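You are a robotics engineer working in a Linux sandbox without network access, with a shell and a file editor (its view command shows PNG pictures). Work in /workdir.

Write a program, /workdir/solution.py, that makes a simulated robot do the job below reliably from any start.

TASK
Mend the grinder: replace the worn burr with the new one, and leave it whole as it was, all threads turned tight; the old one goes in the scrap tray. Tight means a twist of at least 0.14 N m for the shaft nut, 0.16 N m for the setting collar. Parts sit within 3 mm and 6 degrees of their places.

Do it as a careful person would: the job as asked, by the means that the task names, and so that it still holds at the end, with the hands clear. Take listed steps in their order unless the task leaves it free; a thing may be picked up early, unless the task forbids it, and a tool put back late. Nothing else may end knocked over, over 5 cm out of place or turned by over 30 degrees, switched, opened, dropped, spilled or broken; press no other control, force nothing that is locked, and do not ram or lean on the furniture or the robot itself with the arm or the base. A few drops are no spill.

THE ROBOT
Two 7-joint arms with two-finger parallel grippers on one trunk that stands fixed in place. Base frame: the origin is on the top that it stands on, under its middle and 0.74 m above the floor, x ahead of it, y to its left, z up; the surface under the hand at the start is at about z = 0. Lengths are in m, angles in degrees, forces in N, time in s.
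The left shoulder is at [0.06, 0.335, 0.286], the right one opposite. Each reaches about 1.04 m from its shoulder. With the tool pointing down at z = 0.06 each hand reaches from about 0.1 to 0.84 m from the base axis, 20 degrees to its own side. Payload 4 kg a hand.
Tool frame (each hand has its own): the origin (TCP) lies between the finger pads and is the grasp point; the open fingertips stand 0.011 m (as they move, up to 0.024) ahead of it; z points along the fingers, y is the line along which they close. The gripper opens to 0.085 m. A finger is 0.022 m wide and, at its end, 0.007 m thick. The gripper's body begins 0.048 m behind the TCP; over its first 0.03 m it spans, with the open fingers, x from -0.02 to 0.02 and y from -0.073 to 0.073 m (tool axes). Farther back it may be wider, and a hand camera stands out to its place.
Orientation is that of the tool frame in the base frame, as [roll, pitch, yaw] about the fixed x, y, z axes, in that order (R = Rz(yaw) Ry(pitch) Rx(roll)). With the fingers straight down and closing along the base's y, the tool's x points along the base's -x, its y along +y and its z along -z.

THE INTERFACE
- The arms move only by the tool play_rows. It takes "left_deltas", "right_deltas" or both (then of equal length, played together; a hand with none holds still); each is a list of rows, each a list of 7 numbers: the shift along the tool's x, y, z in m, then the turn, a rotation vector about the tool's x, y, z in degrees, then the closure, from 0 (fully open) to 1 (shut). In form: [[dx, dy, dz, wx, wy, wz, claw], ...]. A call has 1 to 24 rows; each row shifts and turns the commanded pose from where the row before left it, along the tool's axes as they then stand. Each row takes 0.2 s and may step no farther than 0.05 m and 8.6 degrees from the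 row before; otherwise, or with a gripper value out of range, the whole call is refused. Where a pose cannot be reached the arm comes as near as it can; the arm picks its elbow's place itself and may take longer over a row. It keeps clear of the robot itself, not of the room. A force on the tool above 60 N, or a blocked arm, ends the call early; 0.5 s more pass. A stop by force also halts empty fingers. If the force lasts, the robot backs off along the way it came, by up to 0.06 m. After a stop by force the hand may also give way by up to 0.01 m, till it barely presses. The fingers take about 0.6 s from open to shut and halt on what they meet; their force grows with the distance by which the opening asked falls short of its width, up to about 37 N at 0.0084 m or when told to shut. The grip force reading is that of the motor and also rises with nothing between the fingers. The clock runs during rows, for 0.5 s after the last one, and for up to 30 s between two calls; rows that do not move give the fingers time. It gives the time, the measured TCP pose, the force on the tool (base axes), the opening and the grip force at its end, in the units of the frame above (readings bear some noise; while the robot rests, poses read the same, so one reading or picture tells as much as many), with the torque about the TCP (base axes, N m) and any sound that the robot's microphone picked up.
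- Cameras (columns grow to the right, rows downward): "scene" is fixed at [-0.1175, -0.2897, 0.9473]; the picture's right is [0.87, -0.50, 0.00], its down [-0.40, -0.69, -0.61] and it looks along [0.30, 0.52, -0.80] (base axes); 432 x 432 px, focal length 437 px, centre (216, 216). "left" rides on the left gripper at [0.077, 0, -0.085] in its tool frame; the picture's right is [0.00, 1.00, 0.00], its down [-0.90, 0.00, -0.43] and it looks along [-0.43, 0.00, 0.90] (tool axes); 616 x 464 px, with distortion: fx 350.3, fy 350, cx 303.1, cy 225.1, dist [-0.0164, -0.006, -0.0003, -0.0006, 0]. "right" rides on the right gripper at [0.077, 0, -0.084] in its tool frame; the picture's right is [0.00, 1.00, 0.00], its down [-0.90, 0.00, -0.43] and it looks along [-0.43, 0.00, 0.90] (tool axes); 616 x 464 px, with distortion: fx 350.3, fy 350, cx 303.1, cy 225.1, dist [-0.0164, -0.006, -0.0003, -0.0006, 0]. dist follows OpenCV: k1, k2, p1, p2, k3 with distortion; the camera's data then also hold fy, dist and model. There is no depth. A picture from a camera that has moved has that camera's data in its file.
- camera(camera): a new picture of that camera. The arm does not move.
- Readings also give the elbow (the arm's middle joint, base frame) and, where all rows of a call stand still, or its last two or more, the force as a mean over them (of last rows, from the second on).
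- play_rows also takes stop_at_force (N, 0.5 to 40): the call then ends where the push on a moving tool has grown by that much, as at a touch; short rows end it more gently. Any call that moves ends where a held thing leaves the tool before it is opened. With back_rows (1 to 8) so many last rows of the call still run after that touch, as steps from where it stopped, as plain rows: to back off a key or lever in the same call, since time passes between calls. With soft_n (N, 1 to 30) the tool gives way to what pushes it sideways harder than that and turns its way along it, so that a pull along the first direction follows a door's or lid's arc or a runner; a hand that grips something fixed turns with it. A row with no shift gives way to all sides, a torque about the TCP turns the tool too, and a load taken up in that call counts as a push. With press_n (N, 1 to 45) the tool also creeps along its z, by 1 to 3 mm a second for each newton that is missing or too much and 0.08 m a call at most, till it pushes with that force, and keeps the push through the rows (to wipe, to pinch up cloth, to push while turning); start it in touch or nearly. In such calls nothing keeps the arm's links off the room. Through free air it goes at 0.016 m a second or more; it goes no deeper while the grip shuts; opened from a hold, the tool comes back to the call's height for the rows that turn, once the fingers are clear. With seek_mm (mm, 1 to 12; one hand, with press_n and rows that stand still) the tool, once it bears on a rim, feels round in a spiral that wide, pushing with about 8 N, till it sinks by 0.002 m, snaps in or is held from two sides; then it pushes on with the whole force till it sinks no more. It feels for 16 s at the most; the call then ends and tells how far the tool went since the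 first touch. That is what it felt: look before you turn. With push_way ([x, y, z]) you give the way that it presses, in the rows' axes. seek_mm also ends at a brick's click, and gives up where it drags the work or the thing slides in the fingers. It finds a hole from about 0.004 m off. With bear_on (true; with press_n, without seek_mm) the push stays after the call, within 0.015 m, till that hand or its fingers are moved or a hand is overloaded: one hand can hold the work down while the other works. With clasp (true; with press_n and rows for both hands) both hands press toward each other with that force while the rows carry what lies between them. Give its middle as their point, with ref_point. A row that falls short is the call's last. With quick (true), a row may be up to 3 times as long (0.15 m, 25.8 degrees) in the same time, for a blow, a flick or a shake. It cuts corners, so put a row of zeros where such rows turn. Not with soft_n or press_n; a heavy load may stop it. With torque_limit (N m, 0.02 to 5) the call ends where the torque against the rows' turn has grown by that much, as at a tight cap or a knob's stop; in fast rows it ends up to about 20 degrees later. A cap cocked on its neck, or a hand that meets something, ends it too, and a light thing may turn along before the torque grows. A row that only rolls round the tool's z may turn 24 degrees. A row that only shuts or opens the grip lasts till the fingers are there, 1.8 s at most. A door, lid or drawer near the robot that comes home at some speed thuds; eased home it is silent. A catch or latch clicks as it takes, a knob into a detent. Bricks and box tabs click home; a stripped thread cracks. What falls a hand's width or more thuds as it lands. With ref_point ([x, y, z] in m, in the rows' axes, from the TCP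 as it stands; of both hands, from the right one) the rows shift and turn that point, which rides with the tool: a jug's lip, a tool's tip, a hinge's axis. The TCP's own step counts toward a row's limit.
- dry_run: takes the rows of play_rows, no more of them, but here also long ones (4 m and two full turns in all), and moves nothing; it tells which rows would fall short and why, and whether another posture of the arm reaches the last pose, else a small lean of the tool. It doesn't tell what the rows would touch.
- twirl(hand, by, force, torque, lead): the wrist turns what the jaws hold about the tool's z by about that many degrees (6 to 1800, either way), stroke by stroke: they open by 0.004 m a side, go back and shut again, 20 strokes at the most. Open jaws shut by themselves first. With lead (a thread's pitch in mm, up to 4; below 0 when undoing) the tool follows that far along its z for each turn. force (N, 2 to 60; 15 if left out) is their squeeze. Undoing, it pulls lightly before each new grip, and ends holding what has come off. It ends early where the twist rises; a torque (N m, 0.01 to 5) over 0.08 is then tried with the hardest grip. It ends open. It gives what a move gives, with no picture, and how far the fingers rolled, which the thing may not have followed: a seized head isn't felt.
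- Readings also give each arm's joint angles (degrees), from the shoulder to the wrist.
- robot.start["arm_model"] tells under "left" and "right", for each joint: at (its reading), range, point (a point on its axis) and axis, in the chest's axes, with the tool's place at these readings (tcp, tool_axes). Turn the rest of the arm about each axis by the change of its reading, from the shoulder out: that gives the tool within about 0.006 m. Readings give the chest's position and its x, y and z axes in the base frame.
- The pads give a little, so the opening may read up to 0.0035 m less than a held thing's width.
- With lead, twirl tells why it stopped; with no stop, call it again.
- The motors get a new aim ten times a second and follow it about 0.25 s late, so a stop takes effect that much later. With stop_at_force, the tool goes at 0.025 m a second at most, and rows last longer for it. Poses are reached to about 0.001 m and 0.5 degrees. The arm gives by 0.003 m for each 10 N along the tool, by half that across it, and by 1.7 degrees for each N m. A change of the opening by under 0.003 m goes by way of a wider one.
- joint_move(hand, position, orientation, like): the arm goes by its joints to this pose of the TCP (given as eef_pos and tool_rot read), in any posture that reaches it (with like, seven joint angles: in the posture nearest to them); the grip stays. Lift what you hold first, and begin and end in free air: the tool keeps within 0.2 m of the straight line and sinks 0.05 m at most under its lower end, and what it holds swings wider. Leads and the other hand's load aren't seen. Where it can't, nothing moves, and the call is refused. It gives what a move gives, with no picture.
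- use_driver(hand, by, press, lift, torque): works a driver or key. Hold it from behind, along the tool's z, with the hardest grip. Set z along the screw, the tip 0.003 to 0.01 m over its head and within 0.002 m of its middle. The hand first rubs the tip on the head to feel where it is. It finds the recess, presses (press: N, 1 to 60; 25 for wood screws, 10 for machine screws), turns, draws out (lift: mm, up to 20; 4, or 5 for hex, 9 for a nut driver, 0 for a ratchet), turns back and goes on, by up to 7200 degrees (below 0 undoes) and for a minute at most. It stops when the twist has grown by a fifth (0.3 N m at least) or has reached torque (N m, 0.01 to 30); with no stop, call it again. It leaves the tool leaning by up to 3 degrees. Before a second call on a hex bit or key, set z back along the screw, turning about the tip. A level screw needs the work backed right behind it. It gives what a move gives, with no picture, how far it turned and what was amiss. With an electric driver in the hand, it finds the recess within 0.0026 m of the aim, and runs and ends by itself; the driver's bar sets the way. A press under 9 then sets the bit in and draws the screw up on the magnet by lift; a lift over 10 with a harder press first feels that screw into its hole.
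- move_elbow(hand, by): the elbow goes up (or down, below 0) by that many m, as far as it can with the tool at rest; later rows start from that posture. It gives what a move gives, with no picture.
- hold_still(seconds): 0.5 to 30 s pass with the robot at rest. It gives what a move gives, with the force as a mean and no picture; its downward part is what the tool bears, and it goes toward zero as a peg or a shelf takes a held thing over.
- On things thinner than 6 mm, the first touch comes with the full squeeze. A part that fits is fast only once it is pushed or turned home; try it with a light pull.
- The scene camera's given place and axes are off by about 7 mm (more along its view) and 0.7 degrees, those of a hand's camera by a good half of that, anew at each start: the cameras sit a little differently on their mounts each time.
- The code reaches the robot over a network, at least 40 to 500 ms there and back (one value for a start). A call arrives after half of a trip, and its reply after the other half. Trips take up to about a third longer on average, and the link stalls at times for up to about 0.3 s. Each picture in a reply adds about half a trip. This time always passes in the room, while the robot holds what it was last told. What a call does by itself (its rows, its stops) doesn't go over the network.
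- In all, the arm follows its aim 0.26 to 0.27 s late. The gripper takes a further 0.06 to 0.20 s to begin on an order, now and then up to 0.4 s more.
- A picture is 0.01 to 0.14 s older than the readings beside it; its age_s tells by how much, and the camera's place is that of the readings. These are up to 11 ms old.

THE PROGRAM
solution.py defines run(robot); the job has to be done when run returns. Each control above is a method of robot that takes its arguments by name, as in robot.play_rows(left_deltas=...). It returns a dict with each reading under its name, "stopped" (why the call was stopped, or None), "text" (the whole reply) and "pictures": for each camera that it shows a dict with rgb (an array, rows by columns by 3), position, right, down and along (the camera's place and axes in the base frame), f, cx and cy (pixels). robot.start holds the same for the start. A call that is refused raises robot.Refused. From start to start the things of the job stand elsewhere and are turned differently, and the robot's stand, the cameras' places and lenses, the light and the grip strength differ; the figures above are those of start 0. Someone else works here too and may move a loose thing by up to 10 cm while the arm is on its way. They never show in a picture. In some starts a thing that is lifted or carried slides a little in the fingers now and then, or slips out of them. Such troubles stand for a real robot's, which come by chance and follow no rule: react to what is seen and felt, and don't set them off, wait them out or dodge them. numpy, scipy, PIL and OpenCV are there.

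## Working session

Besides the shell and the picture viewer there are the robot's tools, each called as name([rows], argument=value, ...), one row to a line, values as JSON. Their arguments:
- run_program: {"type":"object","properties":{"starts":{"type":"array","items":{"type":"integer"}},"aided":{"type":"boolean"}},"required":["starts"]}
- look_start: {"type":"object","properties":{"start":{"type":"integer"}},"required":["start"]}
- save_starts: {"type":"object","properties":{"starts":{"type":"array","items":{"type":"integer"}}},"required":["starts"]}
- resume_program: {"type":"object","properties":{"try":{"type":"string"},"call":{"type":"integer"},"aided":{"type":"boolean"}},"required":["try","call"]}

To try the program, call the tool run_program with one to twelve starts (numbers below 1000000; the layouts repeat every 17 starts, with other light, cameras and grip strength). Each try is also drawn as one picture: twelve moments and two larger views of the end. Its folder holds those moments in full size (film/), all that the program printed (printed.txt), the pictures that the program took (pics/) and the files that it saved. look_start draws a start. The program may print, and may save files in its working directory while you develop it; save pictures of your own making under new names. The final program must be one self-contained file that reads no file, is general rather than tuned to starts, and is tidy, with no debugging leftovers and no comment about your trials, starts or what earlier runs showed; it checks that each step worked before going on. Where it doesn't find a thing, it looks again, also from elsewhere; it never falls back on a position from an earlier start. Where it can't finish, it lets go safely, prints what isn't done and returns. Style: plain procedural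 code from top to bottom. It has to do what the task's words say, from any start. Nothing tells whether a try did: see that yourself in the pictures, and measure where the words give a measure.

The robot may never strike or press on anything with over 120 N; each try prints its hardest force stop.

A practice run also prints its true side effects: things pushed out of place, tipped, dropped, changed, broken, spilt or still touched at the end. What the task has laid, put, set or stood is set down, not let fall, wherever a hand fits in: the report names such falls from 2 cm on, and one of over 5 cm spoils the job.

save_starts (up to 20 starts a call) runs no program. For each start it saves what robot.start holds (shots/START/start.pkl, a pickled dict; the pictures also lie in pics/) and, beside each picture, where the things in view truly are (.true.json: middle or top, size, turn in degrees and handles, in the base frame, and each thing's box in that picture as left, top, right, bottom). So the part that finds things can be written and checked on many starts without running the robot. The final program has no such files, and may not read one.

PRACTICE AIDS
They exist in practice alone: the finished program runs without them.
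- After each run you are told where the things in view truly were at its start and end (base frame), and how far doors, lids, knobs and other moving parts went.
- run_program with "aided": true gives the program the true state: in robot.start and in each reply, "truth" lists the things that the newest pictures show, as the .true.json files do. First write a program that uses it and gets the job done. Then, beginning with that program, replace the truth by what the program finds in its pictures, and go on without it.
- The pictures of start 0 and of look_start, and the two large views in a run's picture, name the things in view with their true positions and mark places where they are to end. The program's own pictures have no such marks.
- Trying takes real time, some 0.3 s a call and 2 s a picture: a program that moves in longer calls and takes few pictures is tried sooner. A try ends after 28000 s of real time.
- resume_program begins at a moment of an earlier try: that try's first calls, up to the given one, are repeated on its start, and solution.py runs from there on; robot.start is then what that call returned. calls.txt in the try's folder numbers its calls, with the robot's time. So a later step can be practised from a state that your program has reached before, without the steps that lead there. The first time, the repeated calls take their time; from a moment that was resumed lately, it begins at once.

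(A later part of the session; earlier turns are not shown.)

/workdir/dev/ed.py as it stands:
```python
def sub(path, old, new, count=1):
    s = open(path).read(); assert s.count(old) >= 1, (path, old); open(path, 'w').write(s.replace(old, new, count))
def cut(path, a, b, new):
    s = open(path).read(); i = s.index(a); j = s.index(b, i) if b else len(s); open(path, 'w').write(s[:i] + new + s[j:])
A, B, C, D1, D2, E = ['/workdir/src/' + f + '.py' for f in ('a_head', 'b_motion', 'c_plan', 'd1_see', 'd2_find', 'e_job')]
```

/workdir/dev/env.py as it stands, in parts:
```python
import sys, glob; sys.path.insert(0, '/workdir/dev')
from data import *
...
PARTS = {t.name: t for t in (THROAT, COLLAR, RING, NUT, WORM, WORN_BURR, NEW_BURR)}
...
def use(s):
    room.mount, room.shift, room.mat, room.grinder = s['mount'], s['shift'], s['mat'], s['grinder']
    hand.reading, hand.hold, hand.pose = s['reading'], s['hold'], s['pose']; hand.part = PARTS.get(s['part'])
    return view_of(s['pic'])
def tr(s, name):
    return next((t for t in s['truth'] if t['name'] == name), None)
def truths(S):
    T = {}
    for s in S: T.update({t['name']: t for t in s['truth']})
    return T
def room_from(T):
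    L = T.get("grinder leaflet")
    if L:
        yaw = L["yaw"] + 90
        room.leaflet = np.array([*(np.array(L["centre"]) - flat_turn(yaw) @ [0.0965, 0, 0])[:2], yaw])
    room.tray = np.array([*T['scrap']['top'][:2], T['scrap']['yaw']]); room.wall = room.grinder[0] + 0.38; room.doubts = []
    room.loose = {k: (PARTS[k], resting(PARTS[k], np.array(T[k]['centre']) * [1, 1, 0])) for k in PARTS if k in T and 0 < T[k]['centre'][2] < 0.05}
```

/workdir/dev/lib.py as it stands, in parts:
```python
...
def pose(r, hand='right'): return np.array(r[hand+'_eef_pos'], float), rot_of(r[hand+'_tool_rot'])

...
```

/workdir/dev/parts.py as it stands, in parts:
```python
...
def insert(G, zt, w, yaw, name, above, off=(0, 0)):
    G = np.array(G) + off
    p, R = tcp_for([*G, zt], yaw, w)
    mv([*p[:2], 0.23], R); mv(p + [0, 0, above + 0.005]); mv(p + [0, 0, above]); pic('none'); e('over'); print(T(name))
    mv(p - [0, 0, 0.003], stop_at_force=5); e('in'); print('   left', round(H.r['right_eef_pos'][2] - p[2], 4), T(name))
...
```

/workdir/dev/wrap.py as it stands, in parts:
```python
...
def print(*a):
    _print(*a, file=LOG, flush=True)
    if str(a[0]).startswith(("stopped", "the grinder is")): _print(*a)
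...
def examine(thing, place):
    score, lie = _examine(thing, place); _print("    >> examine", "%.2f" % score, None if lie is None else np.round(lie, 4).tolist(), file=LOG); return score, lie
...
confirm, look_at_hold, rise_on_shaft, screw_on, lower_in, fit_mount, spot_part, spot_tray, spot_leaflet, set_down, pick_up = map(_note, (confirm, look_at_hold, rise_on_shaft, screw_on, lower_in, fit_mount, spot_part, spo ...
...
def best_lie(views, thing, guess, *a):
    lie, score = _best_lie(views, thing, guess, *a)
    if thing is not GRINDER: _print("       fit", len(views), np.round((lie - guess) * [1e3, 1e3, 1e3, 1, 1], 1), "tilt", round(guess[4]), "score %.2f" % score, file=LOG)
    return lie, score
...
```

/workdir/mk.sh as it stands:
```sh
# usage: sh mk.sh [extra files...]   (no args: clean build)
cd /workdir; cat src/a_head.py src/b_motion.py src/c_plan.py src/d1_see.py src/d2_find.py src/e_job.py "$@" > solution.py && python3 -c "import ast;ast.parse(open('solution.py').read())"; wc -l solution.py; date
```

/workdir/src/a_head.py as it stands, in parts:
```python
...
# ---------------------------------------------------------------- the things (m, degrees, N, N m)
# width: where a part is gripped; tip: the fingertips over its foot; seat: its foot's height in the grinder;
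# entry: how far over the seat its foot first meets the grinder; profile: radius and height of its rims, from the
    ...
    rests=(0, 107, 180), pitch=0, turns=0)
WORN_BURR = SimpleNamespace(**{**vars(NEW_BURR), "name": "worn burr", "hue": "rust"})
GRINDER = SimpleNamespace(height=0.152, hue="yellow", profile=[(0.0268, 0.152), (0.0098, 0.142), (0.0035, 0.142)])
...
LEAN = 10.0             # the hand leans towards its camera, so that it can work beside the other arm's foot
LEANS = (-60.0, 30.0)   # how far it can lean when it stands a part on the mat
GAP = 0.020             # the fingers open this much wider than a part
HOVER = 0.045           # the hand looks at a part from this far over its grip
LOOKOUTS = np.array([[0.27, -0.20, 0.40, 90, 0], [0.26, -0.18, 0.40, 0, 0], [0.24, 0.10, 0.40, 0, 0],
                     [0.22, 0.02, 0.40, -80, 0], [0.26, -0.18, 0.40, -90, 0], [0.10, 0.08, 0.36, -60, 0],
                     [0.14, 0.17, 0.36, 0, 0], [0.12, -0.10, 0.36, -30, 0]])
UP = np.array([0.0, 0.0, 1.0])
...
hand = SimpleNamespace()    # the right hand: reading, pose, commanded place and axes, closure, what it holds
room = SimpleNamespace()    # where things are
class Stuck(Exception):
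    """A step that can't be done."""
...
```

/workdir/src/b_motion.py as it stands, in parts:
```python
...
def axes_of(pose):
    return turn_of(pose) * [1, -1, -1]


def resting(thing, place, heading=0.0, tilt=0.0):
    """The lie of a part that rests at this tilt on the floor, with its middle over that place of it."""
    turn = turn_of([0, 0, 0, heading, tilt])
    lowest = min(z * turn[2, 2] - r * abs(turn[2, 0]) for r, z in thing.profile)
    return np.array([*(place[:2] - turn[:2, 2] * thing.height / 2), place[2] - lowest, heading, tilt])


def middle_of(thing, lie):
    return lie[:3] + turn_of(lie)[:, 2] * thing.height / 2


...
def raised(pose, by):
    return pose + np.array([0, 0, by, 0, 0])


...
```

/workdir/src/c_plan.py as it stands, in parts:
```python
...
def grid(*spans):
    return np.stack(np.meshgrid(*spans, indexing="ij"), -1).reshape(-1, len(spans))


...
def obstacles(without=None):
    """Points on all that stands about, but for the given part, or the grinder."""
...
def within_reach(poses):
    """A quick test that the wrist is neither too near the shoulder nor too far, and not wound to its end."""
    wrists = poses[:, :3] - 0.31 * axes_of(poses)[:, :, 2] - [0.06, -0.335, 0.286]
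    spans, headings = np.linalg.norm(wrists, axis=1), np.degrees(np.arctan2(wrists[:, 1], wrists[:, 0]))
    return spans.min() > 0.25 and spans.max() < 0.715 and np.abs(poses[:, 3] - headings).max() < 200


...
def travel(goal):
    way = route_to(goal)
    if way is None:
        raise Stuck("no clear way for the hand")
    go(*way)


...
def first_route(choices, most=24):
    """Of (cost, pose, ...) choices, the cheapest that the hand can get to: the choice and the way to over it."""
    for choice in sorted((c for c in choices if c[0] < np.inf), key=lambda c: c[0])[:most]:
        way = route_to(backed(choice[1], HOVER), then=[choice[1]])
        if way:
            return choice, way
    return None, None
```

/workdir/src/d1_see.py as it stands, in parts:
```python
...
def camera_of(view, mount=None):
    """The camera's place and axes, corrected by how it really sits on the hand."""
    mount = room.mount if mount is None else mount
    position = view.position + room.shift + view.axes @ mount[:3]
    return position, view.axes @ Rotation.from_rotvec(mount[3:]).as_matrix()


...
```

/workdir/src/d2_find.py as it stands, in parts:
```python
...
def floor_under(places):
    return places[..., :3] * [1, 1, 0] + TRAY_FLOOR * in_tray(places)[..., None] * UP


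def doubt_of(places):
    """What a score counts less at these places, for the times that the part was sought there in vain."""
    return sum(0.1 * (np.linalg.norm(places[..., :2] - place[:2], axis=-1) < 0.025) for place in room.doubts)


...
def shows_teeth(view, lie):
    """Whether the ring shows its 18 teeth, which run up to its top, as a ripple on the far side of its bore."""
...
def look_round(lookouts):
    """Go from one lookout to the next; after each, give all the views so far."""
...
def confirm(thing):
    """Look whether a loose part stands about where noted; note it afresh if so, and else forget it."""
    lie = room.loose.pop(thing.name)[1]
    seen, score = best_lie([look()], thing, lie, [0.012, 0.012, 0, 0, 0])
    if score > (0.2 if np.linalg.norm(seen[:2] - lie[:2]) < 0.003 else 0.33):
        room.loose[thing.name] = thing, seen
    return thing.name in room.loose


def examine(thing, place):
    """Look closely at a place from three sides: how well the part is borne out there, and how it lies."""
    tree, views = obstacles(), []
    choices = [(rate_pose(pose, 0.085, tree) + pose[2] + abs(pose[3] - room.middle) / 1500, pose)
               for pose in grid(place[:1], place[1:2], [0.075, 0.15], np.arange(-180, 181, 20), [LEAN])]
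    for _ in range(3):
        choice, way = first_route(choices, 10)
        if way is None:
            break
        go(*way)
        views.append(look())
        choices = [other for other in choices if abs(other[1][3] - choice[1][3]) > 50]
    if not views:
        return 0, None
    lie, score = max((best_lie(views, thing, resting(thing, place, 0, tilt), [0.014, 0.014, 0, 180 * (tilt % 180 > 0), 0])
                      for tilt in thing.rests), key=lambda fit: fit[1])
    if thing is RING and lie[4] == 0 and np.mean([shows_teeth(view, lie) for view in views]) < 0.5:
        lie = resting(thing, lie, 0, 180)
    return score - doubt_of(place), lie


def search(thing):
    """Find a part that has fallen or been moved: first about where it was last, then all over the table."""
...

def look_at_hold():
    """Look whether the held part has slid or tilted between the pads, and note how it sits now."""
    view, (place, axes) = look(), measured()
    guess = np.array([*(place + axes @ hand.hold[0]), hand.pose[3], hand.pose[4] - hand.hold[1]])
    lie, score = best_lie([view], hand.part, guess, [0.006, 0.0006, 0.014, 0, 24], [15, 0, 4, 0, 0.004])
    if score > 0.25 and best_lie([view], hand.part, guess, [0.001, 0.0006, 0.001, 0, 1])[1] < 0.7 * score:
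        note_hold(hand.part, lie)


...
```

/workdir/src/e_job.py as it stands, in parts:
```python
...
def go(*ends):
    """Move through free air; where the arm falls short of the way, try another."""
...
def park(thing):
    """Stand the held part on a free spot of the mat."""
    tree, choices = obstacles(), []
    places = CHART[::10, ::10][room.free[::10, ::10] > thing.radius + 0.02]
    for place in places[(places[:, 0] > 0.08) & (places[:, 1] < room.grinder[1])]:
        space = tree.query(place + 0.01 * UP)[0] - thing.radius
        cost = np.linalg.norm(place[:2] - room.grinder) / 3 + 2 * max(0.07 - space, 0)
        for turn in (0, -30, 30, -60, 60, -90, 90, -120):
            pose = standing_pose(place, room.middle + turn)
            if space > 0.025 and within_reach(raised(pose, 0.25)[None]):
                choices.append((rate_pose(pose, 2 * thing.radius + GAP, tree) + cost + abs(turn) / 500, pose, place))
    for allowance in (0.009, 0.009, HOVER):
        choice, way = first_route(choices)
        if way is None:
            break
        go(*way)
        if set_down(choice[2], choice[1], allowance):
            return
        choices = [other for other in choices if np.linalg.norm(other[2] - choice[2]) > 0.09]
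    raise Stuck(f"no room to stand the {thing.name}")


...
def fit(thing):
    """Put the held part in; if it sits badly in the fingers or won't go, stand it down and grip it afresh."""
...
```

View /workdir/pics/m.png

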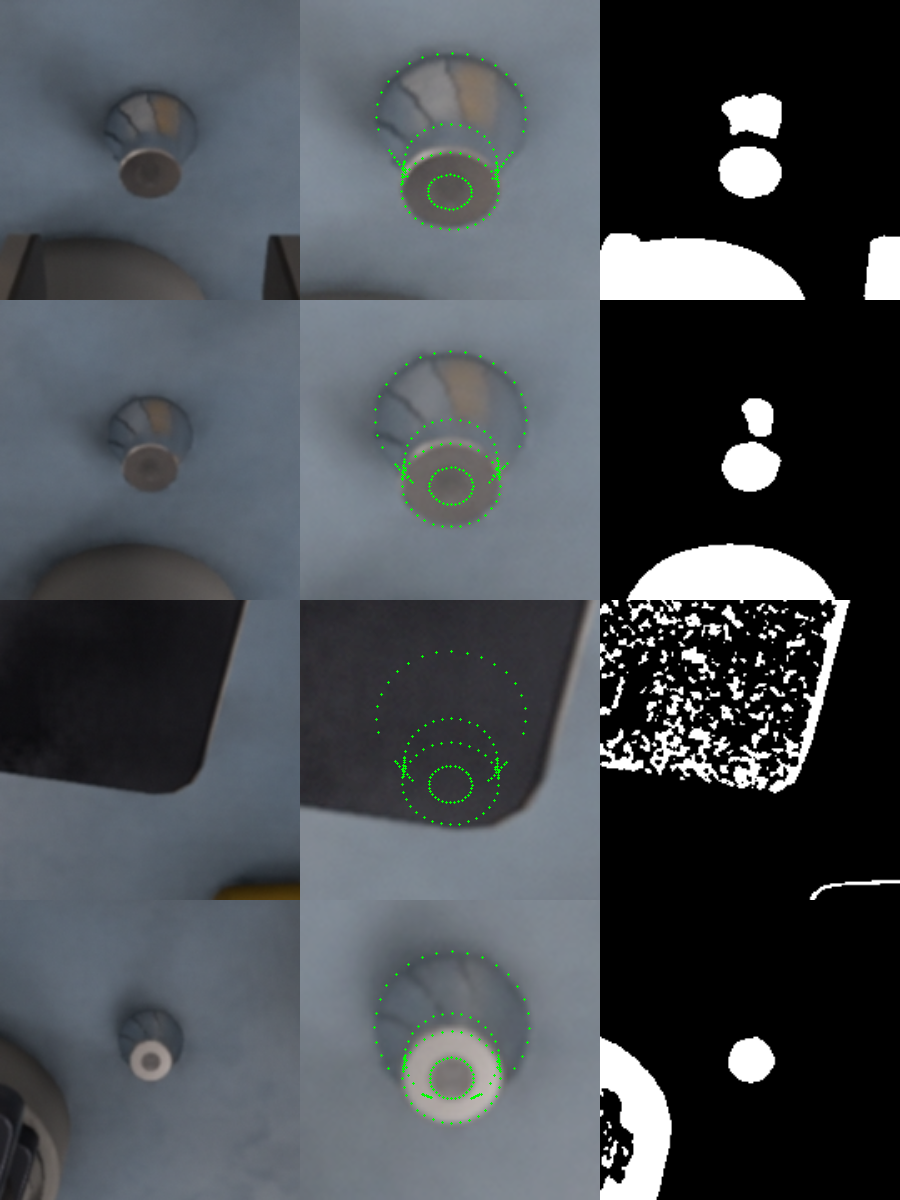

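```bash
cd /workdir && cat dev/t_twist.py; for r in 502 501; do grep -A60 "== put_together setting collar" runs/038_start$r/log.txt | grep screw_on | tail -22 | cut -c1-230; echo; done
```

```text
def begin(the_robot):
    global robot
    robot = the_robot
    hand.reading, hand.part, hand.claw, hand.pose = robot.start, None, 0.0, np.array([0, 0, 0, 180.0, 0])
    take_measured_pose()
    room.grinder, room.leaflet, room.tray, room.wall = None, None, None, np.inf
    room.loose, room.empty, room.felt, room.mount, room.shift = {}, [], [], np.zeros(6), np.zeros(3)
    stow_left_arm(); survey(); calibrate()
def nut(r): return [t["yaw"] for t in r.get("truth", []) if t["name"] == "shaft nut"]
def run(the_robot):
    begin(the_robot)
    take_apart(THROAT); robot.watch = "shaft nut"
    g = next(t for t in robot.start["truth"] if t["name"] == "setting collar")["centre"]
    room.grinder = np.array(g[:2])
    reach_round(NUT, -70); regrip(NUT, -70, 0)
    print("grip", hand.reading["right_gripper_force"])
    out = []
    for k in range(14):
        play(arc(NUT, hand.pose[3] + 2.5, 0, 3.5)); out.append((round(hand.pose[3]), hand.reading["right_torque"][2], *nut(hand.reading)))
    print("undo", out); out = []
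    for k in range(26):
        play(arc(NUT, hand.pose[3] - 2.5, 0, 3.5)); out.append((round(hand.pose[3]), hand.reading["right_torque"][2], *nut(hand.reading)))
    print("do", out)
    for step in (1.0, 3.0, 8.0):
        for limit in (0.12, 0.14, 0.16, 0.18, 0.2, 0.22):
            regrip(NUT, -30, 0)
            s = play(arc(NUT, -30 - min(step * 20, 50), 0, step), torque_limit=limit)
            print("step", step, "limit", limit, (s or "")[:18], round(hand.pose[3] + 30, 1), "T", hand.reading["right_torque"][2], nut(hand.reading))
    regrip(NUT, -70, 0); out = []
    for k in range(14):
        play(arc(NUT, hand.pose[3] + 2.5, 0, 3.5)); out.append((round(hand.pose[3]), hand.reading["right_torque"][2], *nut(hand.reading)))
    print("undo", out)
    set_opening(0.03); go(raised(hand.pose, 0.05))
365 put_together/screw_on 14 0.25 t 835.0 [0.1638, 0.2269, 0.1286] [-180.0, 10.0, -91.5] F [-1.9, -0.9, 4.8] T 0.02 w 0.0589   
366 put_together/screw_on/regrip 17 t 840.6 [0.1666, 0.231, 0.1278] [-179.9, 10.0, 16.8] F [-0.7, 3.1, -0.3] T -0.01 w 0.0591   
367 put_together/screw_on 14 0.27 t 844.1 [0.1639, 0.2272, 0.1272] [-180.0, 10.1, -91.5] F [-1.5, 2.6, 2.2] T 0.04 w 0.0591   
368 put_together/screw_on/regrip 17 t 849.4 [0.1671, 0.2308, 0.1281] [-179.9, 9.9, 16.4] F [-0.7, 2.8, 1.7] T 0.01 w 0.0591   
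369 put_together/screw_on 14 0.25 t 852.9 [0.1639, 0.2269, 0.1275] [-179.9, 10.0, -91.5] F [-2.7, -0.5, 0.5] T 0.05 w 0.0591   
370 put_together/screw_on/regrip 17 t 858.3 [0.1673, 0.231, 0.1274] [-179.9, 9.9, 16.8] F [-0.8, 1.6, 1.2] T 0.0 w 0.0589   
371 put_together/screw_on 14 0.26 t 861.8 [0.1639, 0.2267, 0.1269] [180.0, 10.2, -91.7] F [-1.8, 0.3, 0.9] T -0.01 w 0.0589   
372 put_together/screw_on/regrip 17 t 867.1 [0.1666, 0.2308, 0.1266] [179.8, 10.2, 16.7] F [-0.9, 2.1, 0.2] T -0.07 w 0.0579   
373 put_together/screw_on 14 0.33 t 870.6 [0.1641, 0.2275, 0.1261] [179.7, 10.2, -91.7] F [0.0, 2.3, -0.1] T 0.03 w 0.0579   
374 put_together/screw_on/regrip 17 t 875.8 [0.1675, 0.2311, 0.1259] [-179.8, 9.8, 16.5] F [0.1, 2.2, 0.2] T -0.01 w 0.0588   
375 put_together/screw_on 14 0.27 t 879.3 [0.164, 0.2264, 0.1254] [-179.8, 10.1, -91.5] F [0.0, -0.4, 1.2] T -0.04 w 0.0588   
376 put_together/screw_on/regrip 12 t 883.3 [0.1674, 0.2286, 0.1245] [-179.9, 10.0, -22.5] F [3.4, 1.6, 0.2] T 0.03 w 0.0582   
377 put_together/screw_on 24 0.12 t 888.8 [0.164, 0.2265, 0.1242] [-179.9, 9.8, -91.5] F [-0.2, -2.9, 0.3] T 0.03 w 0.0582   
378 put_together/screw_on/regrip 12 t 892.8 [0.1668, 0.2288, 0.125] [-179.8, 10.0, -22.4] F [-0.1, 0.0, 0.5] T 0.02 w 0.0579   
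379 put_together/screw_on 24 0.24000000000000002 t 896.9 [0.1662, 0.2274, 0.1247] [-179.8, 10.2, -50.7] F [-0.2, -0.5, -0.5] T -0.15 w 0.0579 stopped in row 11 (right hand): the torque grew by the amount asked; the commanded pose 
380 put_together/screw_on/regrip 7 t 899.9 [0.1658, 0.2294, 0.1239] [-180.0, 10.0, -22.0] F [0.0, -0.2, 0.6] T -0.02 w 0.0589   
381 put_together/screw_on 24 0.16999999999999998 t 900.9 [0.1658, 0.2293, 0.1239] [180.0, 10.0, -23.0] F [-0.3, 0.8, 0.1] T -0.15 w 0.0589 stopped in row 2 (right hand): the torque grew by the amount asked; the commanded pose is n
382 put_together/screw_on/regrip 4 t 903.4 [0.1659, 0.2293, 0.1239] [-180.0, 9.9, -22.3] F [-0.3, -0.4, -0.6] T 0.01 w 0.0589   
383 put_together/screw_on 24 0.25 t 904.5 [0.1659, 0.2293, 0.1239] [-180.0, 10.0, -24.2] F [-0.3, 0.6, -0.2] T -0.24 w 0.0589 stopped in row 3 (right hand): the torque grew by the amount asked; the commanded pose is now the measur
384 put_together/screw_on/regrip 4 t 907.2 [0.1662, 0.2292, 0.124] [-179.9, 9.9, -22.1] F [1.1, -0.2, 0.4] T -0.02 w 0.0593   
385 put_together/screw_on 24 0.16999999999999998 t 908.2 [0.1662, 0.2292, 0.124] [-179.9, 9.9, -22.4] F [0.0, 0.0, 0.5] T -0.21 w 0.0593 stopped in row 2 (right hand): the torque grew by the amount asked; the commanded pose is now
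386 put_together/screw_on/regrip 4 t 910.4 [0.1663, 0.2291, 0.124] [-179.9, 9.9, -22.3] F [-0.5, 0.9, 1.0] T -0.02 w 0.0593   

492 put_together/screw_on/regrip 10 t 1060.6 [0.0663, 0.2272, 0.1285] [-180.0, 10.0, -48.1] F [2.3, 1.2, -0.3] T 0.01 w 0.0584   
493 put_together/screw_on 7 0.25 t 1062.7 [0.0631, 0.2266, 0.1281] [180.0, 9.9, -101.9] F [1.2, -3.6, 4.3] T 0.0 w 0.0584   
494 put_together/screw_on/regrip 10 t 1067.3 [0.066, 0.228, 0.1281] [-180.0, 10.0, -48.0] F [0.1, 0.5, 0.5] T 0.01 w 0.059   
495 put_together/screw_on 7 0.25 t 1069.4 [0.0636, 0.2277, 0.1278] [180.0, 10.0, -102.0] F [-0.8, -1.3, 2.2] T -0.02 w 0.059   
496 put_together/screw_on/regrip 10 t 1073.5 [0.0664, 0.2274, 0.1278] [-180.0, 9.9, -47.9] F [2.5, 0.1, 2.3] T 0.02 w 0.0583   
497 put_together/screw_on 7 0.24000000000000002 t 1075.7 [0.0634, 0.2266, 0.1275] [179.9, 9.9, -101.9] F [1.5, -0.7, 2.4] T 0.05 w 0.0583   
498 put_together/screw_on/regrip 10 t 1079.4 [0.0663, 0.2275, 0.1274] [-180.0, 9.9, -48.0] F [1.4, 1.4, -0.2] T 0.03 w 0.0586   
499 put_together/screw_on 7 0.23 t 1081.5 [0.0632, 0.2268, 0.1267] [180.0, 9.9, -102.2] F [0.5, -2.4, 0.8] T 0.03 w 0.0586   
500 put_together/screw_on/regrip 10 t 1085.3 [0.0659, 0.2282, 0.1277] [179.9, 10.2, -47.9] F [1.4, 0.5, -0.6] T -0.01 w 0.0586   
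501 put_together/screw_on 7 0.27 t 1087.8 [0.0636, 0.2273, 0.1277] [179.9, 9.9, -102.0] F [-1.5, -1.6, 0.4] T 0.03 w 0.0586   
502 put_together/screw_on/regrip 10 t 1091.7 [0.0658, 0.2282, 0.1272] [-179.8, 10.1, -47.7] F [-0.8, 2.9, 0.3] T -0.03 w 0.0582   
503 put_together/screw_on 7 0.29000000000000004 t 1093.8 [0.0634, 0.2278, 0.127] [-179.8, 10.0, -102.1] F [-0.4, 3.0, 0.4] T 0.06 w 0.0582   
504 put_together/screw_on/regrip 10 t 1097.5 [0.066, 0.2279, 0.1273] [-179.8, 10.0, -47.9] F [2.8, 1.7, -0.3] T 0.03 w 0.0593   
505 put_together/screw_on 7 0.23 t 1099.6 [0.0631, 0.2269, 0.1271] [-179.9, 10.0, -102.2] F [-0.4, 0.4, 0.8] T -0.05 w 0.0593   
506 put_together/screw_on/regrip 10 t 1103.7 [0.0666, 0.2273, 0.1264] [179.9, 9.7, -47.9] F [0.1, -0.2, -0.1] T 0.02 w 0.0584   
507 put_together/screw_on 7 0.24000000000000002 t 1105.8 [0.0633, 0.2265, 0.1261] [179.9, 10.0, -102.1] F [-0.1, -3.2, -0.4] T -0.01 w 0.0584   
508 put_together/screw_on/regrip 10 t 1109.4 [0.0656, 0.2286, 0.1269] [-179.9, 10.1, -47.9] F [0.1, 0.1, -0.3] T -0.02 w 0.0586   
509 put_together/screw_on 7 0.28 t 1111.5 [0.0634, 0.2277, 0.1265] [-179.9, 10.1, -102.0] F [-0.9, 3.0, 0.5] T 0.01 w 0.0586   
510 put_together/screw_on/regrip 10 t 1115.5 [0.066, 0.2277, 0.127] [179.8, 9.8, -47.9] F [-0.5, -0.5, 0.4] T 0.02 w 0.0586   
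511 put_together/screw_on 7 0.24000000000000002 t 1117.6 [0.0635, 0.2269, 0.1267] [179.8, 9.9, -101.9] F [0.4, -0.6, -0.1] T -0.02 w 0.0586   
512 put_together/screw_on/regrip 10 t 1121.2 [0.0663, 0.2276, 0.1255] [180.0, 9.8, -48.1] F [0.0, 0.4, -0.2] T -0.01 w 0.0583   
513 put_together/screw_on 7 0.27 t 1124.1 [0.0634, 0.2268, 0.1252] [179.9, 10.1, -102.1] F [-1.0, 1.3, -0.3] T -0.03 w 0.0583   
```

```bash
cd /workdir && for r in 415 421; do grep -n "no room" -B40 runs/037_start$r/log.txt | head -42 | tail -4 | cut -c1-330;  grep "fall short" runs/037_start$r/log.txt | sed -E 's/.*\(row [0-9]+: ([^;]*);.*/\1/' | sort | uniq -c; grep -B3 -A4 "pick_up 1" runs/037_start$r/log.txt | tail -8 | cut -c1-260; done
```

```text
280-234 park/first_route/route_to/reachable dry_run right hand would fall short: row 6, 7, 8, 9, 10, 11 (row 6: joint 1 at its end (1 is at the shoulder); short by 0.034 m and 6.0 degrees; another postu
281-235 park/first_route/route_to/reachable dry_run right hand would fall short: row 5, 6, 7, 8, 9 (row 5: joint 1, 7 at its end (1 is at the shoulder); short by 0.036 m and 11.0 degrees; another postur
282:STUCK no room to stand the setting collar
283-236 park/first_route/route_to/reachable dry_run right hand would fall short: row 5, 6, 7, 8 (row 5: joint 1, 7 at its end (1 is at the shoulder); short by 0.024 m and 15.0 degrees; another posture o
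     36 joint 1 at its end (1 is at the shoulder)
     72 joint 1, 7 at its end (1 is at the shoulder)
     12 the arm would meet the robot's body
206 take_again/fetch/pick_up/settle 1 t 394.7 [0.2298, -0.3695, 0.0417] [179.9, 29.9, -68.9] F [0.1, 0.2, -0.4] T 0.02 w 0.08   [('collar', [0.226, -0.36, 0.03], -159.0, 90)]
207 take_again/fetch/pick_up/set_opening 1 t 396.4 [0.2308, -0.3697, 0.042] [179.9, 29.8, -68.9] F [0.8, -0.7, 0.1] T 0.03 w 0.0577   [('collar', [0.227, -0.36, 0.029], -158.0, 90)]
208 fetch/pick_up/go/go 2 t 397.5 [0.2386, -0.3908, 0.0828] [-179.7, 30.1, -68.8] F [0.4, -1.1, 0.5] T 0.01 w 0.0577   [('collar', [0.235, -0.38, 0.07], -160.0, 90)]
    >> pick_up 1.0 [-0.0189  0.      0.0251] -60.2 
209 park/first_route/route_to/reachable dry_run right hand would fall short: row 5, 6, 7, 8 (row 5: joint 1, 7 at its end (1 is at the shoulder); short by 0.024 m and 15.0 degrees; another posture o
210 park/first_route/route_to/reachable dry_run right hand would fall short: row 6, 7, 8, 9 (row 6: joint 1 at its end (1 is at the shoulder); short by 0.018 m and 14.0 degrees; another posture of t
211 park/first_route/route_to/reachable dry_run right hand would fall short: row 6, 7, 8, 9, 10, 11 (row 6: joint 1 at its end (1 is at the shoulder); short by 0.03 m and 5.0 degrees; another postur
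212 park/first_route/route_to/reachable dry_run right hand would fall short: row 6, 7, 8, 9, 10, 11 (row 6: joint 1 at its end (1 is at the shoulder); short by 0.045 m and 9.0 degrees; another postu
479-419 park/first_route/route_to/reachable dry_run right hand would fall short: row 4, 5, 6, 7, 8 (row 4: joint 1 at its end (1 is at the shoulder); short by 0.012 m and 16.0 degrees; another posture o
480-420 park/first_route/route_to/reachable dry_run right hand would fall short: row 4, 5, 6, 7, 8 (row 4: joint 1 at its end (1 is at the shoulder); short by 0.006 m and 9.0 degrees; another posture of
481:STUCK no room to stand the shaft nut
--
    288 joint 1 at its end (1 is at the shoulder)
     68 joint 1, 4 at its end (1 is at the shoulder)
      5 the arm would meet the other arm
329 take_again/fetch/pick_up/settle 1 t 615.3 [0.3112, -0.2398, 0.0282] [179.9, 19.9, 30.6] F [-0.6, 0.1, -0.1] T -0.01 w 0.0405   [('ft nut', [0.299, -0.248, 0.01], -60.0, 90)]
330 take_again/fetch/pick_up/set_opening 1 t 616.6 [0.3111, -0.2409, 0.028] [179.9, 19.9, 30.6] F [-0.5, 0.1, -0.2] T -0.04 w 0.0202   [('ft nut', [0.3, -0.248, 0.01], -60.0, 90)]
331 fetch/pick_up/go/go 2 t 617.6 [0.3241, -0.2323, 0.0695] [-179.8, 20.3, 30.2] F [-0.5, 0.8, -0.5] T -0.01 w 0.0202   [('ft nut', [0.312, -0.239, 0.051], -60.0, 90)]
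    >> pick_up 1.0 [-0.0125 -0.      0.0239] -70.1 
332 park/first_route/route_to/reachable dry_run right hand would fall short: row 4, 5, 6, 7, 8 (row 4: joint 1, 4 at its end (1 is at the shoulder); short by 0.026 m and 16.0 degrees; another postur
333 park/first_route/route_to/reachable dry_run right hand would fall short: row 3, 4, 5, 6, 7, 8 (row 3: joint 1 at its end (1 is at the shoulder); short by 0.009 m and 5.0 degrees; another posture
334 park/first_route/route_to/reachable dry_run right hand would fall short: row 4, 5, 6, 7, 8 (row 4: joint 1 at its end (1 is at the shoulder); short by 0.031 m and 28.0 degrees; another posture o
335 park/first_route/route_to/reachable dry_run right hand would fall short: row 4, 5, 6, 7, 8 (row 4: joint 1 at its end (1 is at the shoulder); short by 0.012 m and 12.0 degrees; another posture o
```

```bash
cd /workdir && cat > /tmp/c.py <<'E'
import glob,re,collections,numpy as np
R=collections.defaultdict(list)
for f in sorted(glob.glob('/workdir/runs/03[5-8]*/log.txt')):
    prev=''
    for l in open(f):
        if l.startswith('=='): name=' '.join(l.split(' call')[0].split()[2:])
        if '>> confirm' in l and 'fit 1' in prev:
            v=[float(x) for x in re.search(r'\[(.*?)\]',prev)[1].split()]
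            R[name,l.split()[2]].append((float(prev.split()[-1]),round(float(np.hypot(*v[:2])),1)))
        prev=l
for k in sorted(R):
    v=sorted(R[k]); print(k,len(v),v[:7] if k[1]=='1.0' else v[::-1][:12], 'maxshift',max(x[1] for x in v))
E
python3 /tmp/c.py
```

```text
('bean throat', '0.0') 3 [(0.27, 7.5), (0.02, 11.6), (0.02, 9.6)] maxshift 11.6
('bean throat', '1.0') 72 [(0.42, 0.4), (0.42, 0.4), (0.42, 0.9), (0.42, 1.1), (0.43, 0.8), (0.43, 1.6), (0.44, 0.1)] maxshift 5.5
('feed worm', '1.0') 61 [(0.35, 0.1), (0.35, 2.5), (0.36, 0.5), (0.36, 0.8), (0.37, 0.1), (0.37, 0.3), (0.37, 0.4)] maxshift 6.3
('grinding ring', '0.0') 8 [(0.23, 6.4), (0.2, 10.8), (0.19, 9.9), (0.19, 7.1), (0.18, 6.7), (0.16, 11.1), (0.16, 4.4), (0.05, 16.6)] maxshift 16.6
('grinding ring', '1.0') 91 [(0.32, 1.8), (0.33, 2.1), (0.33, 2.4), (0.36, 0.3), (0.4, 2.3), (0.4, 2.5), (0.41, 1.6)] maxshift 4.6
('new burr', '0.0') 15 [(0.29, 3.7), (0.17, 6.5), (0.16, 8.1), (0.16, 6.6), (0.16, 3.8), (0.16, 3.4), (0.16, 3.2), (0.16, 2.1), (0.15, 7.2), (0.15, 7.0), (0.15, 7.0), (0.15, 7.0)] maxshift 12.5
('new burr', '1.0') 38 [(0.34, 1.4), (0.36, 1.4), (0.37, 2.4), (0.38, 1.0), (0.39, 0.4), (0.39, 0.8), (0.39, 1.1)] maxshift 4.1
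('setting collar', '0.0') 10 [(0.24, 9.5), (0.23, 3.6), (0.19, 9.0), (0.18, 12.0), (0.14, 14.9), (0.11, 15.4), (0.01, 11.5), (0.01, 11.3), (0.01, 9.9), (0.01, 7.9)] maxshift 15.4
('setting collar', '1.0') 67 [(0.43, 3.0), (0.53, 0.2), (0.53, 1.0), (0.54, 0.3), (0.54, 0.6), (0.54, 0.8), (0.54, 0.9)] maxshift 3.1
('shaft nut', '0.0') 2 [(0.27, 6.9), (0.16, 14.7)] maxshift 14.7
('shaft nut', '1.0') 67 [(0.43, 1.9), (0.45, 0.1), (0.48, 1.5), (0.54, 0.5), (0.55, 2.6), (0.57, 0.1), (0.57, 0.3)] maxshift 3.5
('worn burr', '0.0') 6 [(0.19, 12.6), (0.19, 6.4), (0.19, 3.2), (0.18, 1.7), (0.17, 1.9), (0.14, 15.5)] maxshift 15.5
('worn burr', '1.0') 36 [(0.25, 0.4), (0.44, 0.1), (0.47, 1.4), (0.47, 1.5), (0.48, 0.1), (0.48, 0.3), (0.48, 0.4)] maxshift 12.9
```

```bash
cd /workdir && nproc && cat > /tmp/e.py <<'E'
exec(open('/tmp/v4.py').read().split("if __name__")[0])
import re,ast,os
from multiprocessing import Pool
def job(d):
    S={s['n']:s for s in pickle.load(open(d+'/shots.pkl','rb'))}; out=[]; grp=[]; place=None; seen=set()
    T=truths(S.values()); last=None
    for l in open(d+'/log.txt'):
        if 'examine/look camera' in l: grp.append(S[int(l.split()[0])])
        if '>> spot_part [' in l: place=np.array([float(x) for x in re.search(r'\[(.*?)\]',l)[1].split()]); grp=[]
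        if '>> examine' in l and grp:
            th=PARTS[grp[0]['watch']]; key=(th.name,*np.round(place[:2]/0.02))
            if key in seen: continue
            seen.add(key)
            views=[use(s) for s in grp]; room_from(T); room.loose={}; tree=obstacles()
            vis=[tree.query(np.linspace(camera_of(v)[0],place+0.02*UP,30)[:-4])[0].min()>0.01 for v in views]
            views=[v for v,k in zip(views,vis) if k]
            if not views: continue
            ts=[t for s in grp for t in [tr(s,th.name)] if t]
            fits=[best_lie(views,th,resting(th,place,0,t),[0.014,0.014,0,180*(t%180>0),0]) for t in th.rests]
            lie,sc=max(fits,key=lambda f:f[1])
            fr=[best_lie(views,th,raised(l_,0.004),[0.008,0.008,0.006,180 if l_[4]%180==0 else 30,30]) for l_,_ in fits] if sc<0.36 else [(lie,sc)]
            l2,s2=max(fr,key=lambda f:f[1])
            err=np.linalg.norm(middle_of(th,l2)-ts[0]['centre'])*1e3 if ts else 999
            out.append((d[-3:],th.name,len(grp),len(views),round(float(sc),2),int(lie[4]),round(float(s2),2),int(l2[4]),ts[0]['tilt'] if ts else None,round(err)))
    return out
if __name__=='__main__':
    cv2.setNumThreads(1)
    R=sum(Pool(4).map(job,[d for d in sorted(glob.glob('/workdir/runs/03[67]*')) if os.path.exists(d+'/shots.pkl')]),[])
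    pickle.dump(R,open('/tmp/R.pkl','wb'))
    print('near'); [print(*r) for r in R if r[-1]<25 and r[4]<0.36]
    print('far'); [print(*r) for r in sorted(R,key=lambda r:-r[6]) if r[-1]>=25 and r[6]>0.2]
E
time OMP_NUM_THREADS=1 python3 /tmp/e.py
```

```text
2
near
401 grinding ring 3 3 0.35 90 0.4 90 90 1
401 grinding ring 3 3 0.31 90 0.32 89 90 0
405 new burr 3 3 0.14 107 0.3 -23 0 6
407 new burr 3 3 0.25 107 0.28 105 107 1
407 new burr 3 3 0.26 107 0.29 105 107 1
410 worn burr 3 3 0.11 107 0.25 183 0 23
413 setting collar 3 3 0.27 180 0.49 -25 27 2
413 setting collar 3 3 0.19 180 0.48 -25 27 2
413 setting collar 3 3 0.14 180 0.32 206 27 11
413 setting collar 3 3 0.23 180 0.48 -26 28 2
414 new burr 3 2 0.26 107 0.27 107 107 1
417 bean throat 3 2 0.15 60 0.32 28 7 6
418 feed worm 3 3 0.34 90 0.37 88 90 1
418 grinding ring 3 3 0.19 90 0.25 -30 134 3
422 new burr 3 3 0.23 107 0.26 106 107 1
422 new burr 3 3 0.26 107 0.26 107 107 0
422 new burr 3 3 0.25 107 0.25 107 107 1
far
409 shaft nut 3 3 0.7 0 0.7 0 None 999
400 grinding ring 3 3 0.55 0 0.55 0 None 999
409 feed worm 3 3 0.47 0 0.47 0 None 999
403 grinding ring 3 2 0.44 0 0.44 0 90 211
409 shaft nut 3 2 0.27 90 0.38 107 90 271
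403 grinding ring 3 3 0.37 0 0.37 0 90 211
402 feed worm 2 1 0.23 90 0.36 112 None 999
412 grinding ring 3 1 0.24 90 0.35 98 91 132
418 grinding ring 3 1 0.16 0 0.35 118 134 180
405 shaft nut 3 3 0.22 90 0.33 100 0 122
412 grinding ring 2 1 0.2 90 0.33 100 91 130
405 shaft nut 3 3 0.19 90 0.32 68 0 120
423 feed worm 3 1 0.27 0 0.32 110 0 394
402 feed worm 2 1 0.33 90 0.31 92 None 999
412 grinding ring 3 1 0.18 90 0.3 80 91 63
418 grinding ring 1 1 0.08 90 0.3 71 None 999
422 new burr 3 1 0.18 107 0.3 132 106 111
423 feed worm 3 2 0.25 0 0.29 -12 0 388
412 grinding ring 1 1 0.07 90 0.28 70 None 999
416 bean throat 2 1 0.26 60 0.28 63 0 349
405 new burr 3 1 0.22 180 0.27 155 0 356
418 grinding ring 1 1 0.12 90 0.27 120 134 223
416 bean throat 2 1 0.24 60 0.26 67 0 296
419 bean throat 2 1 0.21 60 0.26 67 0 304
401 new burr 2 1 0.17 107 0.25 164 106 123
405 shaft nut 3 3 0.14 90 0.25 112 0 236
408 shaft nut 3 3 0.19 0 0.25 63 90 189
412 grinding ring 2 1 0.15 90 0.25 105 92 86
414 new burr 3 1 0.21 107 0.25 157 107 75
414 new burr 3 2 0.19 107 0.25 169 107 63
417 bean throat 2 1 0.22 60 0.25 67 7 296
418 grinding ring 2 1 0.14 90 0.25 104 134 170
400 shaft nut 3 3 0.23 90 0.24 72 90 303
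405 shaft nut 3 3 0.22 90 0.24 98 0 212
405 shaft nut 3 3 0.19 90 0.24 60 0 255
417 bean throat 1 1 0.17 60 0.24 61 7 342
422 new burr 3 1 0.2 107 0.24 179 107 74
422 new burr 3 2 0.17 107 0.24 120 107 93
401 new burr 3 3 0.13 180 0.23 -22 106 354
401 new burr 3 1 0.18 107 0.23 210 106 120
405 new burr 3 3 0.11 180 0.23 -17 0 200
409 shaft nut 3 3 0.18 90 0.23 94 90 295
414 new burr 3 1 0.17 180 0.23 150 107 42
405 shaft nut 3 3 0.14 90 0.22 97 0 185
405 shaft nut 3 3 0.13 90 0.22 100 0 159
412 grinding ring 1 1 0.2 90 0.22 -30 91 49
417 bean throat 2 1 0.16 60 0.22 70 7 245
418 grinding ring 3 1 0.17 90 0.22 70 134 181
422 new burr 2 1 0.06 107 0.22 117 107 198
422 new burr 2 1 0.17 180 0.22 182 106 106
405 shaft nut 3 3 0.14 90 0.21 103 0 159
417 bean throat 3 1 0.18 60 0.21 69 7 201
417 bean throat 3 1 0.17 60 0.21 79 7 202
418 grinding ring 3 2 0.12 90 0.21 116 134 192
422 new burr 3 2 0.18 180 0.21 176 107 104
real	5m59.836s
user	11m4.660s
sys	0m26.381s
```

```bash
cd /workdir && cp -r src old/src_v3 && cat > /tmp/p.py <<'E'
import sys; sys.path.insert(0,'/workdir/dev')
from ed import *
cut(A,'# width: where a part is gripped','WORN_BURR = ','''# width: where a part is gripped; tip: the fingers' lowest corner over its foot; seat: its foot's height in the
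# grinder; entry: how far over the seat its foot first meets the grinder; profile: radius and height of its rims,
# from the lower bore round the outside to the upper bore; rests: the tilts at which it can lie on the table;
# plain: the score from which a picture plainly shows it (the burr's bright cone mirrors the mat).
THROAT = SimpleNamespace(
    name="bean throat", width=0.054, radius=0.027, height=0.030, tip=0.015, seat=0.122, entry=0.024,
    hue="grey", plain=0.31, rests=(0, 60, 90, 180), pitch=0, turns=0,
    profile=[(0.0149, 0), (0.0175, 0), (0.018, 0.008), (0.0242, 0.008), (0.0269, 0.016), (0.0269, 0.0303),
             (0.0242, 0.0303), (0.0146, 0.011)])
COLLAR = SimpleNamespace(
    name="setting collar", width=0.059, radius=0.030, height=0.036, tip=0.009, seat=0.094, entry=0.024,
    hue="red", plain=0.33, rests=(0, 90, 180), pitch=0.002, turns=3.0,
    profile=[(0.0266, 0), (0.0295, 0.001), (0.0296, 0.026), (0.0242, 0.0363), (0.0188, 0.036)])
RING = SimpleNamespace(
    name="grinding ring", width=0.044, radius=0.022, height=0.028, tip=0.012, seat=0.092, entry=0.030,
    hue="grey", plain=0.31, rests=(0, 90), pitch=0, turns=0,
    profile=[(0.0167, 0), (0.0218, 0.0005), (0.0216, 0.028), (0.0167, 0.0283)])
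NUT = SimpleNamespace(
    name="shaft nut", width=0.020, radius=0.010, height=0.012, tip=0.0017, seat=0.130, entry=0.010,
    hue="yellow", plain=0.33, rests=(0, 90), pitch=0.001, turns=4.9,
    profile=[(0.0037, 0), (0.0098, 0.001), (0.0098, 0.0118), (0.0037, 0.012)])
WORM = SimpleNamespace(
    name="feed worm", width=0.022, radius=0.011, height=0.012, tip=0.0017, seat=0.118, entry=0.027,
    hue="grey", plain=0.30, rests=(0, 90), pitch=0, turns=0,
    profile=[(0.0044, 0), (0.0105, 0), (0.0103, 0.012), (0.0044, 0.012)])
NEW_BURR = SimpleNamespace(
    name="new burr", width=0.018, radius=0.016, height=0.026, tip=0.0174, seat=0.092, entry=0.053,
    hue="grey", plain=0.23, rests=(0, 107, 180), pitch=0, turns=0,
    profile=[(0.005, 0), (0.0157, 0.0005), (0.0091, 0.0165), (0.0092, 0.026), (0.0041, 0.026)])
''')
sub(A,'''GAP = 0.020 ''','''CAMERA = np.array([0.077, 0, -0.084])   # its place in the tool's axes
GAP = 0.020 ''')
sub(C,'''    """A quick test that the wrist is neither too near the shoulder nor too far, and not wound to its end."""''',
'''    """A quick test that the wrist is before the shoulder, neither too near nor too far, and not wound to its end."""''')
sub(C,'''    return spans.min() > 0.25 and spans.max() < 0.715 and np.abs(poses[:, 3] - headings).max() < 200
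''','''    ahead = (np.abs(headings - 20) < 105) & (np.hypot(wrists[:, 0], wrists[:, 1]) > 0.1)
    return np.all(ahead & (spans > 0.25) & (spans < 0.715) & (np.abs(poses[:, 3] - headings) < 200))


def in_sight(pose, place, tree):
    """Whether nothing stands between the hand's camera at this pose and a part at that place."""
    line = np.linspace(pose[:3] + axes_of(pose) @ CAMERA, place + 0.02 * UP, 30)
    return tree.query(line[:-4])[0].min() > 0.01
''')
sub(D2,"< 0.003 else 0.33):","< 0.003 else thing.plain):")
sub(D2,'''np.arange(-180, 181, 20), [LEAN])]
''','''np.arange(-180, 181, 20), [LEAN])
               if in_sight(pose, place, tree)]
''')
cut(D2,'    lie, score = max((best_lie(views, thing, resting','def look_at_hold','''    fits = [best_lie(views, thing, resting(thing, place, 0, tilt), [0.014, 0.014, 0, 180 * (tilt % 180 > 0), 0])
            for tilt in thing.rests]
    askew, score = best_lie(views, thing, raised(fits[0][0], 0.004), [0.008, 0.008, 0.006, 180, 30])
    lie, score = max([*fits, (askew, score - 0.12)], key=lambda fit: fit[1])
    if thing is RING and lie[4] == 0 and np.mean([shows_teeth(view, lie) for view in views]) < 0.5:
        lie = resting(thing, lie, 0, 180)
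    return score * (0.7 if len(views) == 1 else 1) - doubt_of(place), lie


def search(thing):
    """Find a part that has fallen or been moved: first about where it was last, then all over the table.

    The longer no plain sighting turns up, the fainter a one will do."""
    go(raised(hand.pose, max(0.12 - hand.pose[2], 0)))
    near = grid(room.last[:1], room.last[1:2], [0.27], room.middle + np.array([0, -90, 90]), [0])
    best = 0.2, None
    for views in look_round([*near, *LOOKOUTS[[2, 3, 5, 6, 7, 1, 4, 0]]]):
        place = spot_part(thing, views, thing.rests)
        if place is not None:
            best = max(best, examine(thing, place), key=lambda found: found[0])
            if best[1] is not None and best[0] > thing.plain - 0.015 * len(views):
                break
            room.doubts.append(place)
    if best[1] is None:
        raise Stuck(f"the {thing.name} is nowhere to be seen")
    room.loose[thing.name], room.last = (thing, best[1]), floor_under(middle_of(thing, best[1]))


''')
sub(E,'''        choice, way = first_route(choices)
        if way is None:
            break
        go(*way)
        if set_down(choice[2], choice[1], allowance):''','''        choice, way = first_route(choices)
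        if way is None:
            travel(np.array([*LOOKOUTS[1, :2], 0.15, -60, 0]))     # the arm is freest here
            continue
        go(*way)
        if set_down(choice[2], choice[1], allowance):''')
E
python3 /tmp/p.py && sh mk.sh && awk 'length>120{print FILENAME": "FNR": "length}' src/*.py; cat dev/offline.py
```

```text
1222 solution.py
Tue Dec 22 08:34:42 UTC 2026
src/d1_see.py: 9: 122
import sys, json, time, numpy as np
src = ''.join(open('src/' + f).read() for f in ('a_head.py', 'b_motion.py', 'c_plan.py', 'd1_see.py', 'd2_find.py', 'e_job.py'))
G = {}; exec(src, G); globals().update({k: v for k, v in G.items() if not k.startswith('__')})
def layout(i):
    T = {}
    for c in ('scene', 'right', 'left'):
        for j in (i, i + 17, i + 34):
            try: T.update({t['name']: t for t in json.load(open(f'shots/{j}/pics/000_{c}.true.json'))['things']})
            except FileNotFoundError: pass
    return T
def setup(i):
    T = layout(i)
    room.grinder = np.array((T.get('setting collar') or T['bean throat'])['centre'][:2])
    L = T['grinder leaflet']; yaw = L['yaw'] + 90
    room.leaflet = np.array([*(np.array(L['centre']) - flat_turn(yaw) @ [0.0965, 0, 0])[:2], yaw])
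    room.tray = np.array([*T['scrap']['top'][:2], T['scrap']['yaw']]); room.wall = room.grinder[0] + 0.38
    room.loose = {'new burr': (NEW_BURR, np.array([*T['new burr']['centre'][:2], 0, 0, 0]))}
    room.middle = -75 if room.grinder[1] > 0.2 and room.grinder[0] < 0.1 else -60 if room.grinder[1] > 0.2 and room.grinder[0] < 0.15 else -37.5
    X, Y = CHART[..., 0], CHART[..., 1]; m = (X < room.wall) & (X > room.grinder[0] - 0.22) & (Y > room.grinder[1] - 0.63)
    m &= (obstacles().query(CHART + 0.005 * UP, distance_upper_bound=0.01)[0] > 0.008)
    loc = (CHART[..., :2] - room.tray[:2]) @ flat_turn(room.tray[2])[:2, :2]; m &= ~(np.abs(loc) < TRAY_SIZE[:2] / 2).all(-1)
    m &= ~(np.abs(CHART[..., :2] - room.grinder) < [0.05, 0.06]).all(-1)
    room.free = cv2.distanceTransform(m.astype('u1'), cv2.DIST_L2, 5) * CELL; room.doubts = []
    hand.part = None; hand.claw = 0; hand.reading = {'right_grip_width': 0.085}; hand.pose = work_pose(THROAT, room.middle, 0.05); hand.axes = axes_of(hand.pose)
def play(poses, claws=None, **o):
    hand.pose = poses[-1]; hand.axes = axes_of(hand.pose)
    if claws: hand.claw = claws[-1]; hand.reading['right_grip_width'] = 0.085 * (1 - hand.claw) if hand.claw < 1 else G['CUR'].width
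    TRACK.extend(poses)
    if hand.part: CARRY.extend(poses); CARRY.append(np.full(5, np.nan)) if hand.part is not LAST[0] else None
    LAST[0] = hand.part
TRACK = []; CARRY = []; LAST = [None]; IMS = []
G.update(play=play, reachable=lambda e: True, measured=lambda: (hand.pose[:3], axes_of(hand.pose)), confirm=lambda t: True, look_at_hold=lambda: None, find_tray=lambda: None)
if __name__ == '__main__':
  for i in map(int, sys.argv[1:]) if sys.argv[1:] else range(17):
    try: setup(i)
    except KeyError as e: print(i, 'missing', e); continue
    out = []; t0 = time.time(); CARRY.clear(); pts = None
    try:
        for th in (THROAT, COLLAR, RING, NUT, WORM, WORN_BURR):
            G['CUR'] = th; reach_round(th, room.middle); set_opening(0); note_hold(th, on_shaft(th, 0, 0)); move(raised(hand.pose, (CLEAR - th.seat))); TRACK.clear()
            (scrap if th is WORN_BURR else park)(th)
            out.append('%s (%.2f %.2f y%d top %.2f)' % (th.name[-4:], *hand.pose[:2], hand.pose[3], max(p[2] for p in TRACK)))
        pts = obstacles().data
        for th in (NEW_BURR, WORM, NUT, RING, COLLAR, THROAT):
            G['CUR'] = th; fetch(th)
            if th is NEW_BURR: out.append('new y%d l%d' % tuple(hand.pose[3:]))
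            elif abs(hand.hold[1] - 10) > 0.01: out.append('%s l%.1f' % (th.name, hand.hold[1]))
            travel(work_pose(th, room.middle, (CLEAR - th.seat) + 0.02, hand.hold)); release(0.08)
    except Stuck as e: out.append('STUCK ' + th.name + ': ' + str(e))
    print(i, room.grinder, ' '.join(out), '%.0fs' % (time.time() - t0), flush=True)
    import cv2
    im = np.full((420, 330, 3), 255, 'u1'); px = lambda p: (int((p[0] + 0.1) * 500), int((0.42 - p[1]) * 500))
    for p in (pts if pts is not None else obstacles().data): cv2.circle(im, px(p), 1, (170, 170, 170), -1)
    for p in CARRY:
        if np.isfinite(p[0]): cv2.circle(im, px(p), 2, (0, 150, 0) if p[2] < 0.1 else (0, 0, 255) if p[2] < 0.15 else (255, 0, 0), -1)
    IMS.append(im)
  sys.path.insert(0, 'dev'); from data import sheet; sheet(IMS, 6)
```

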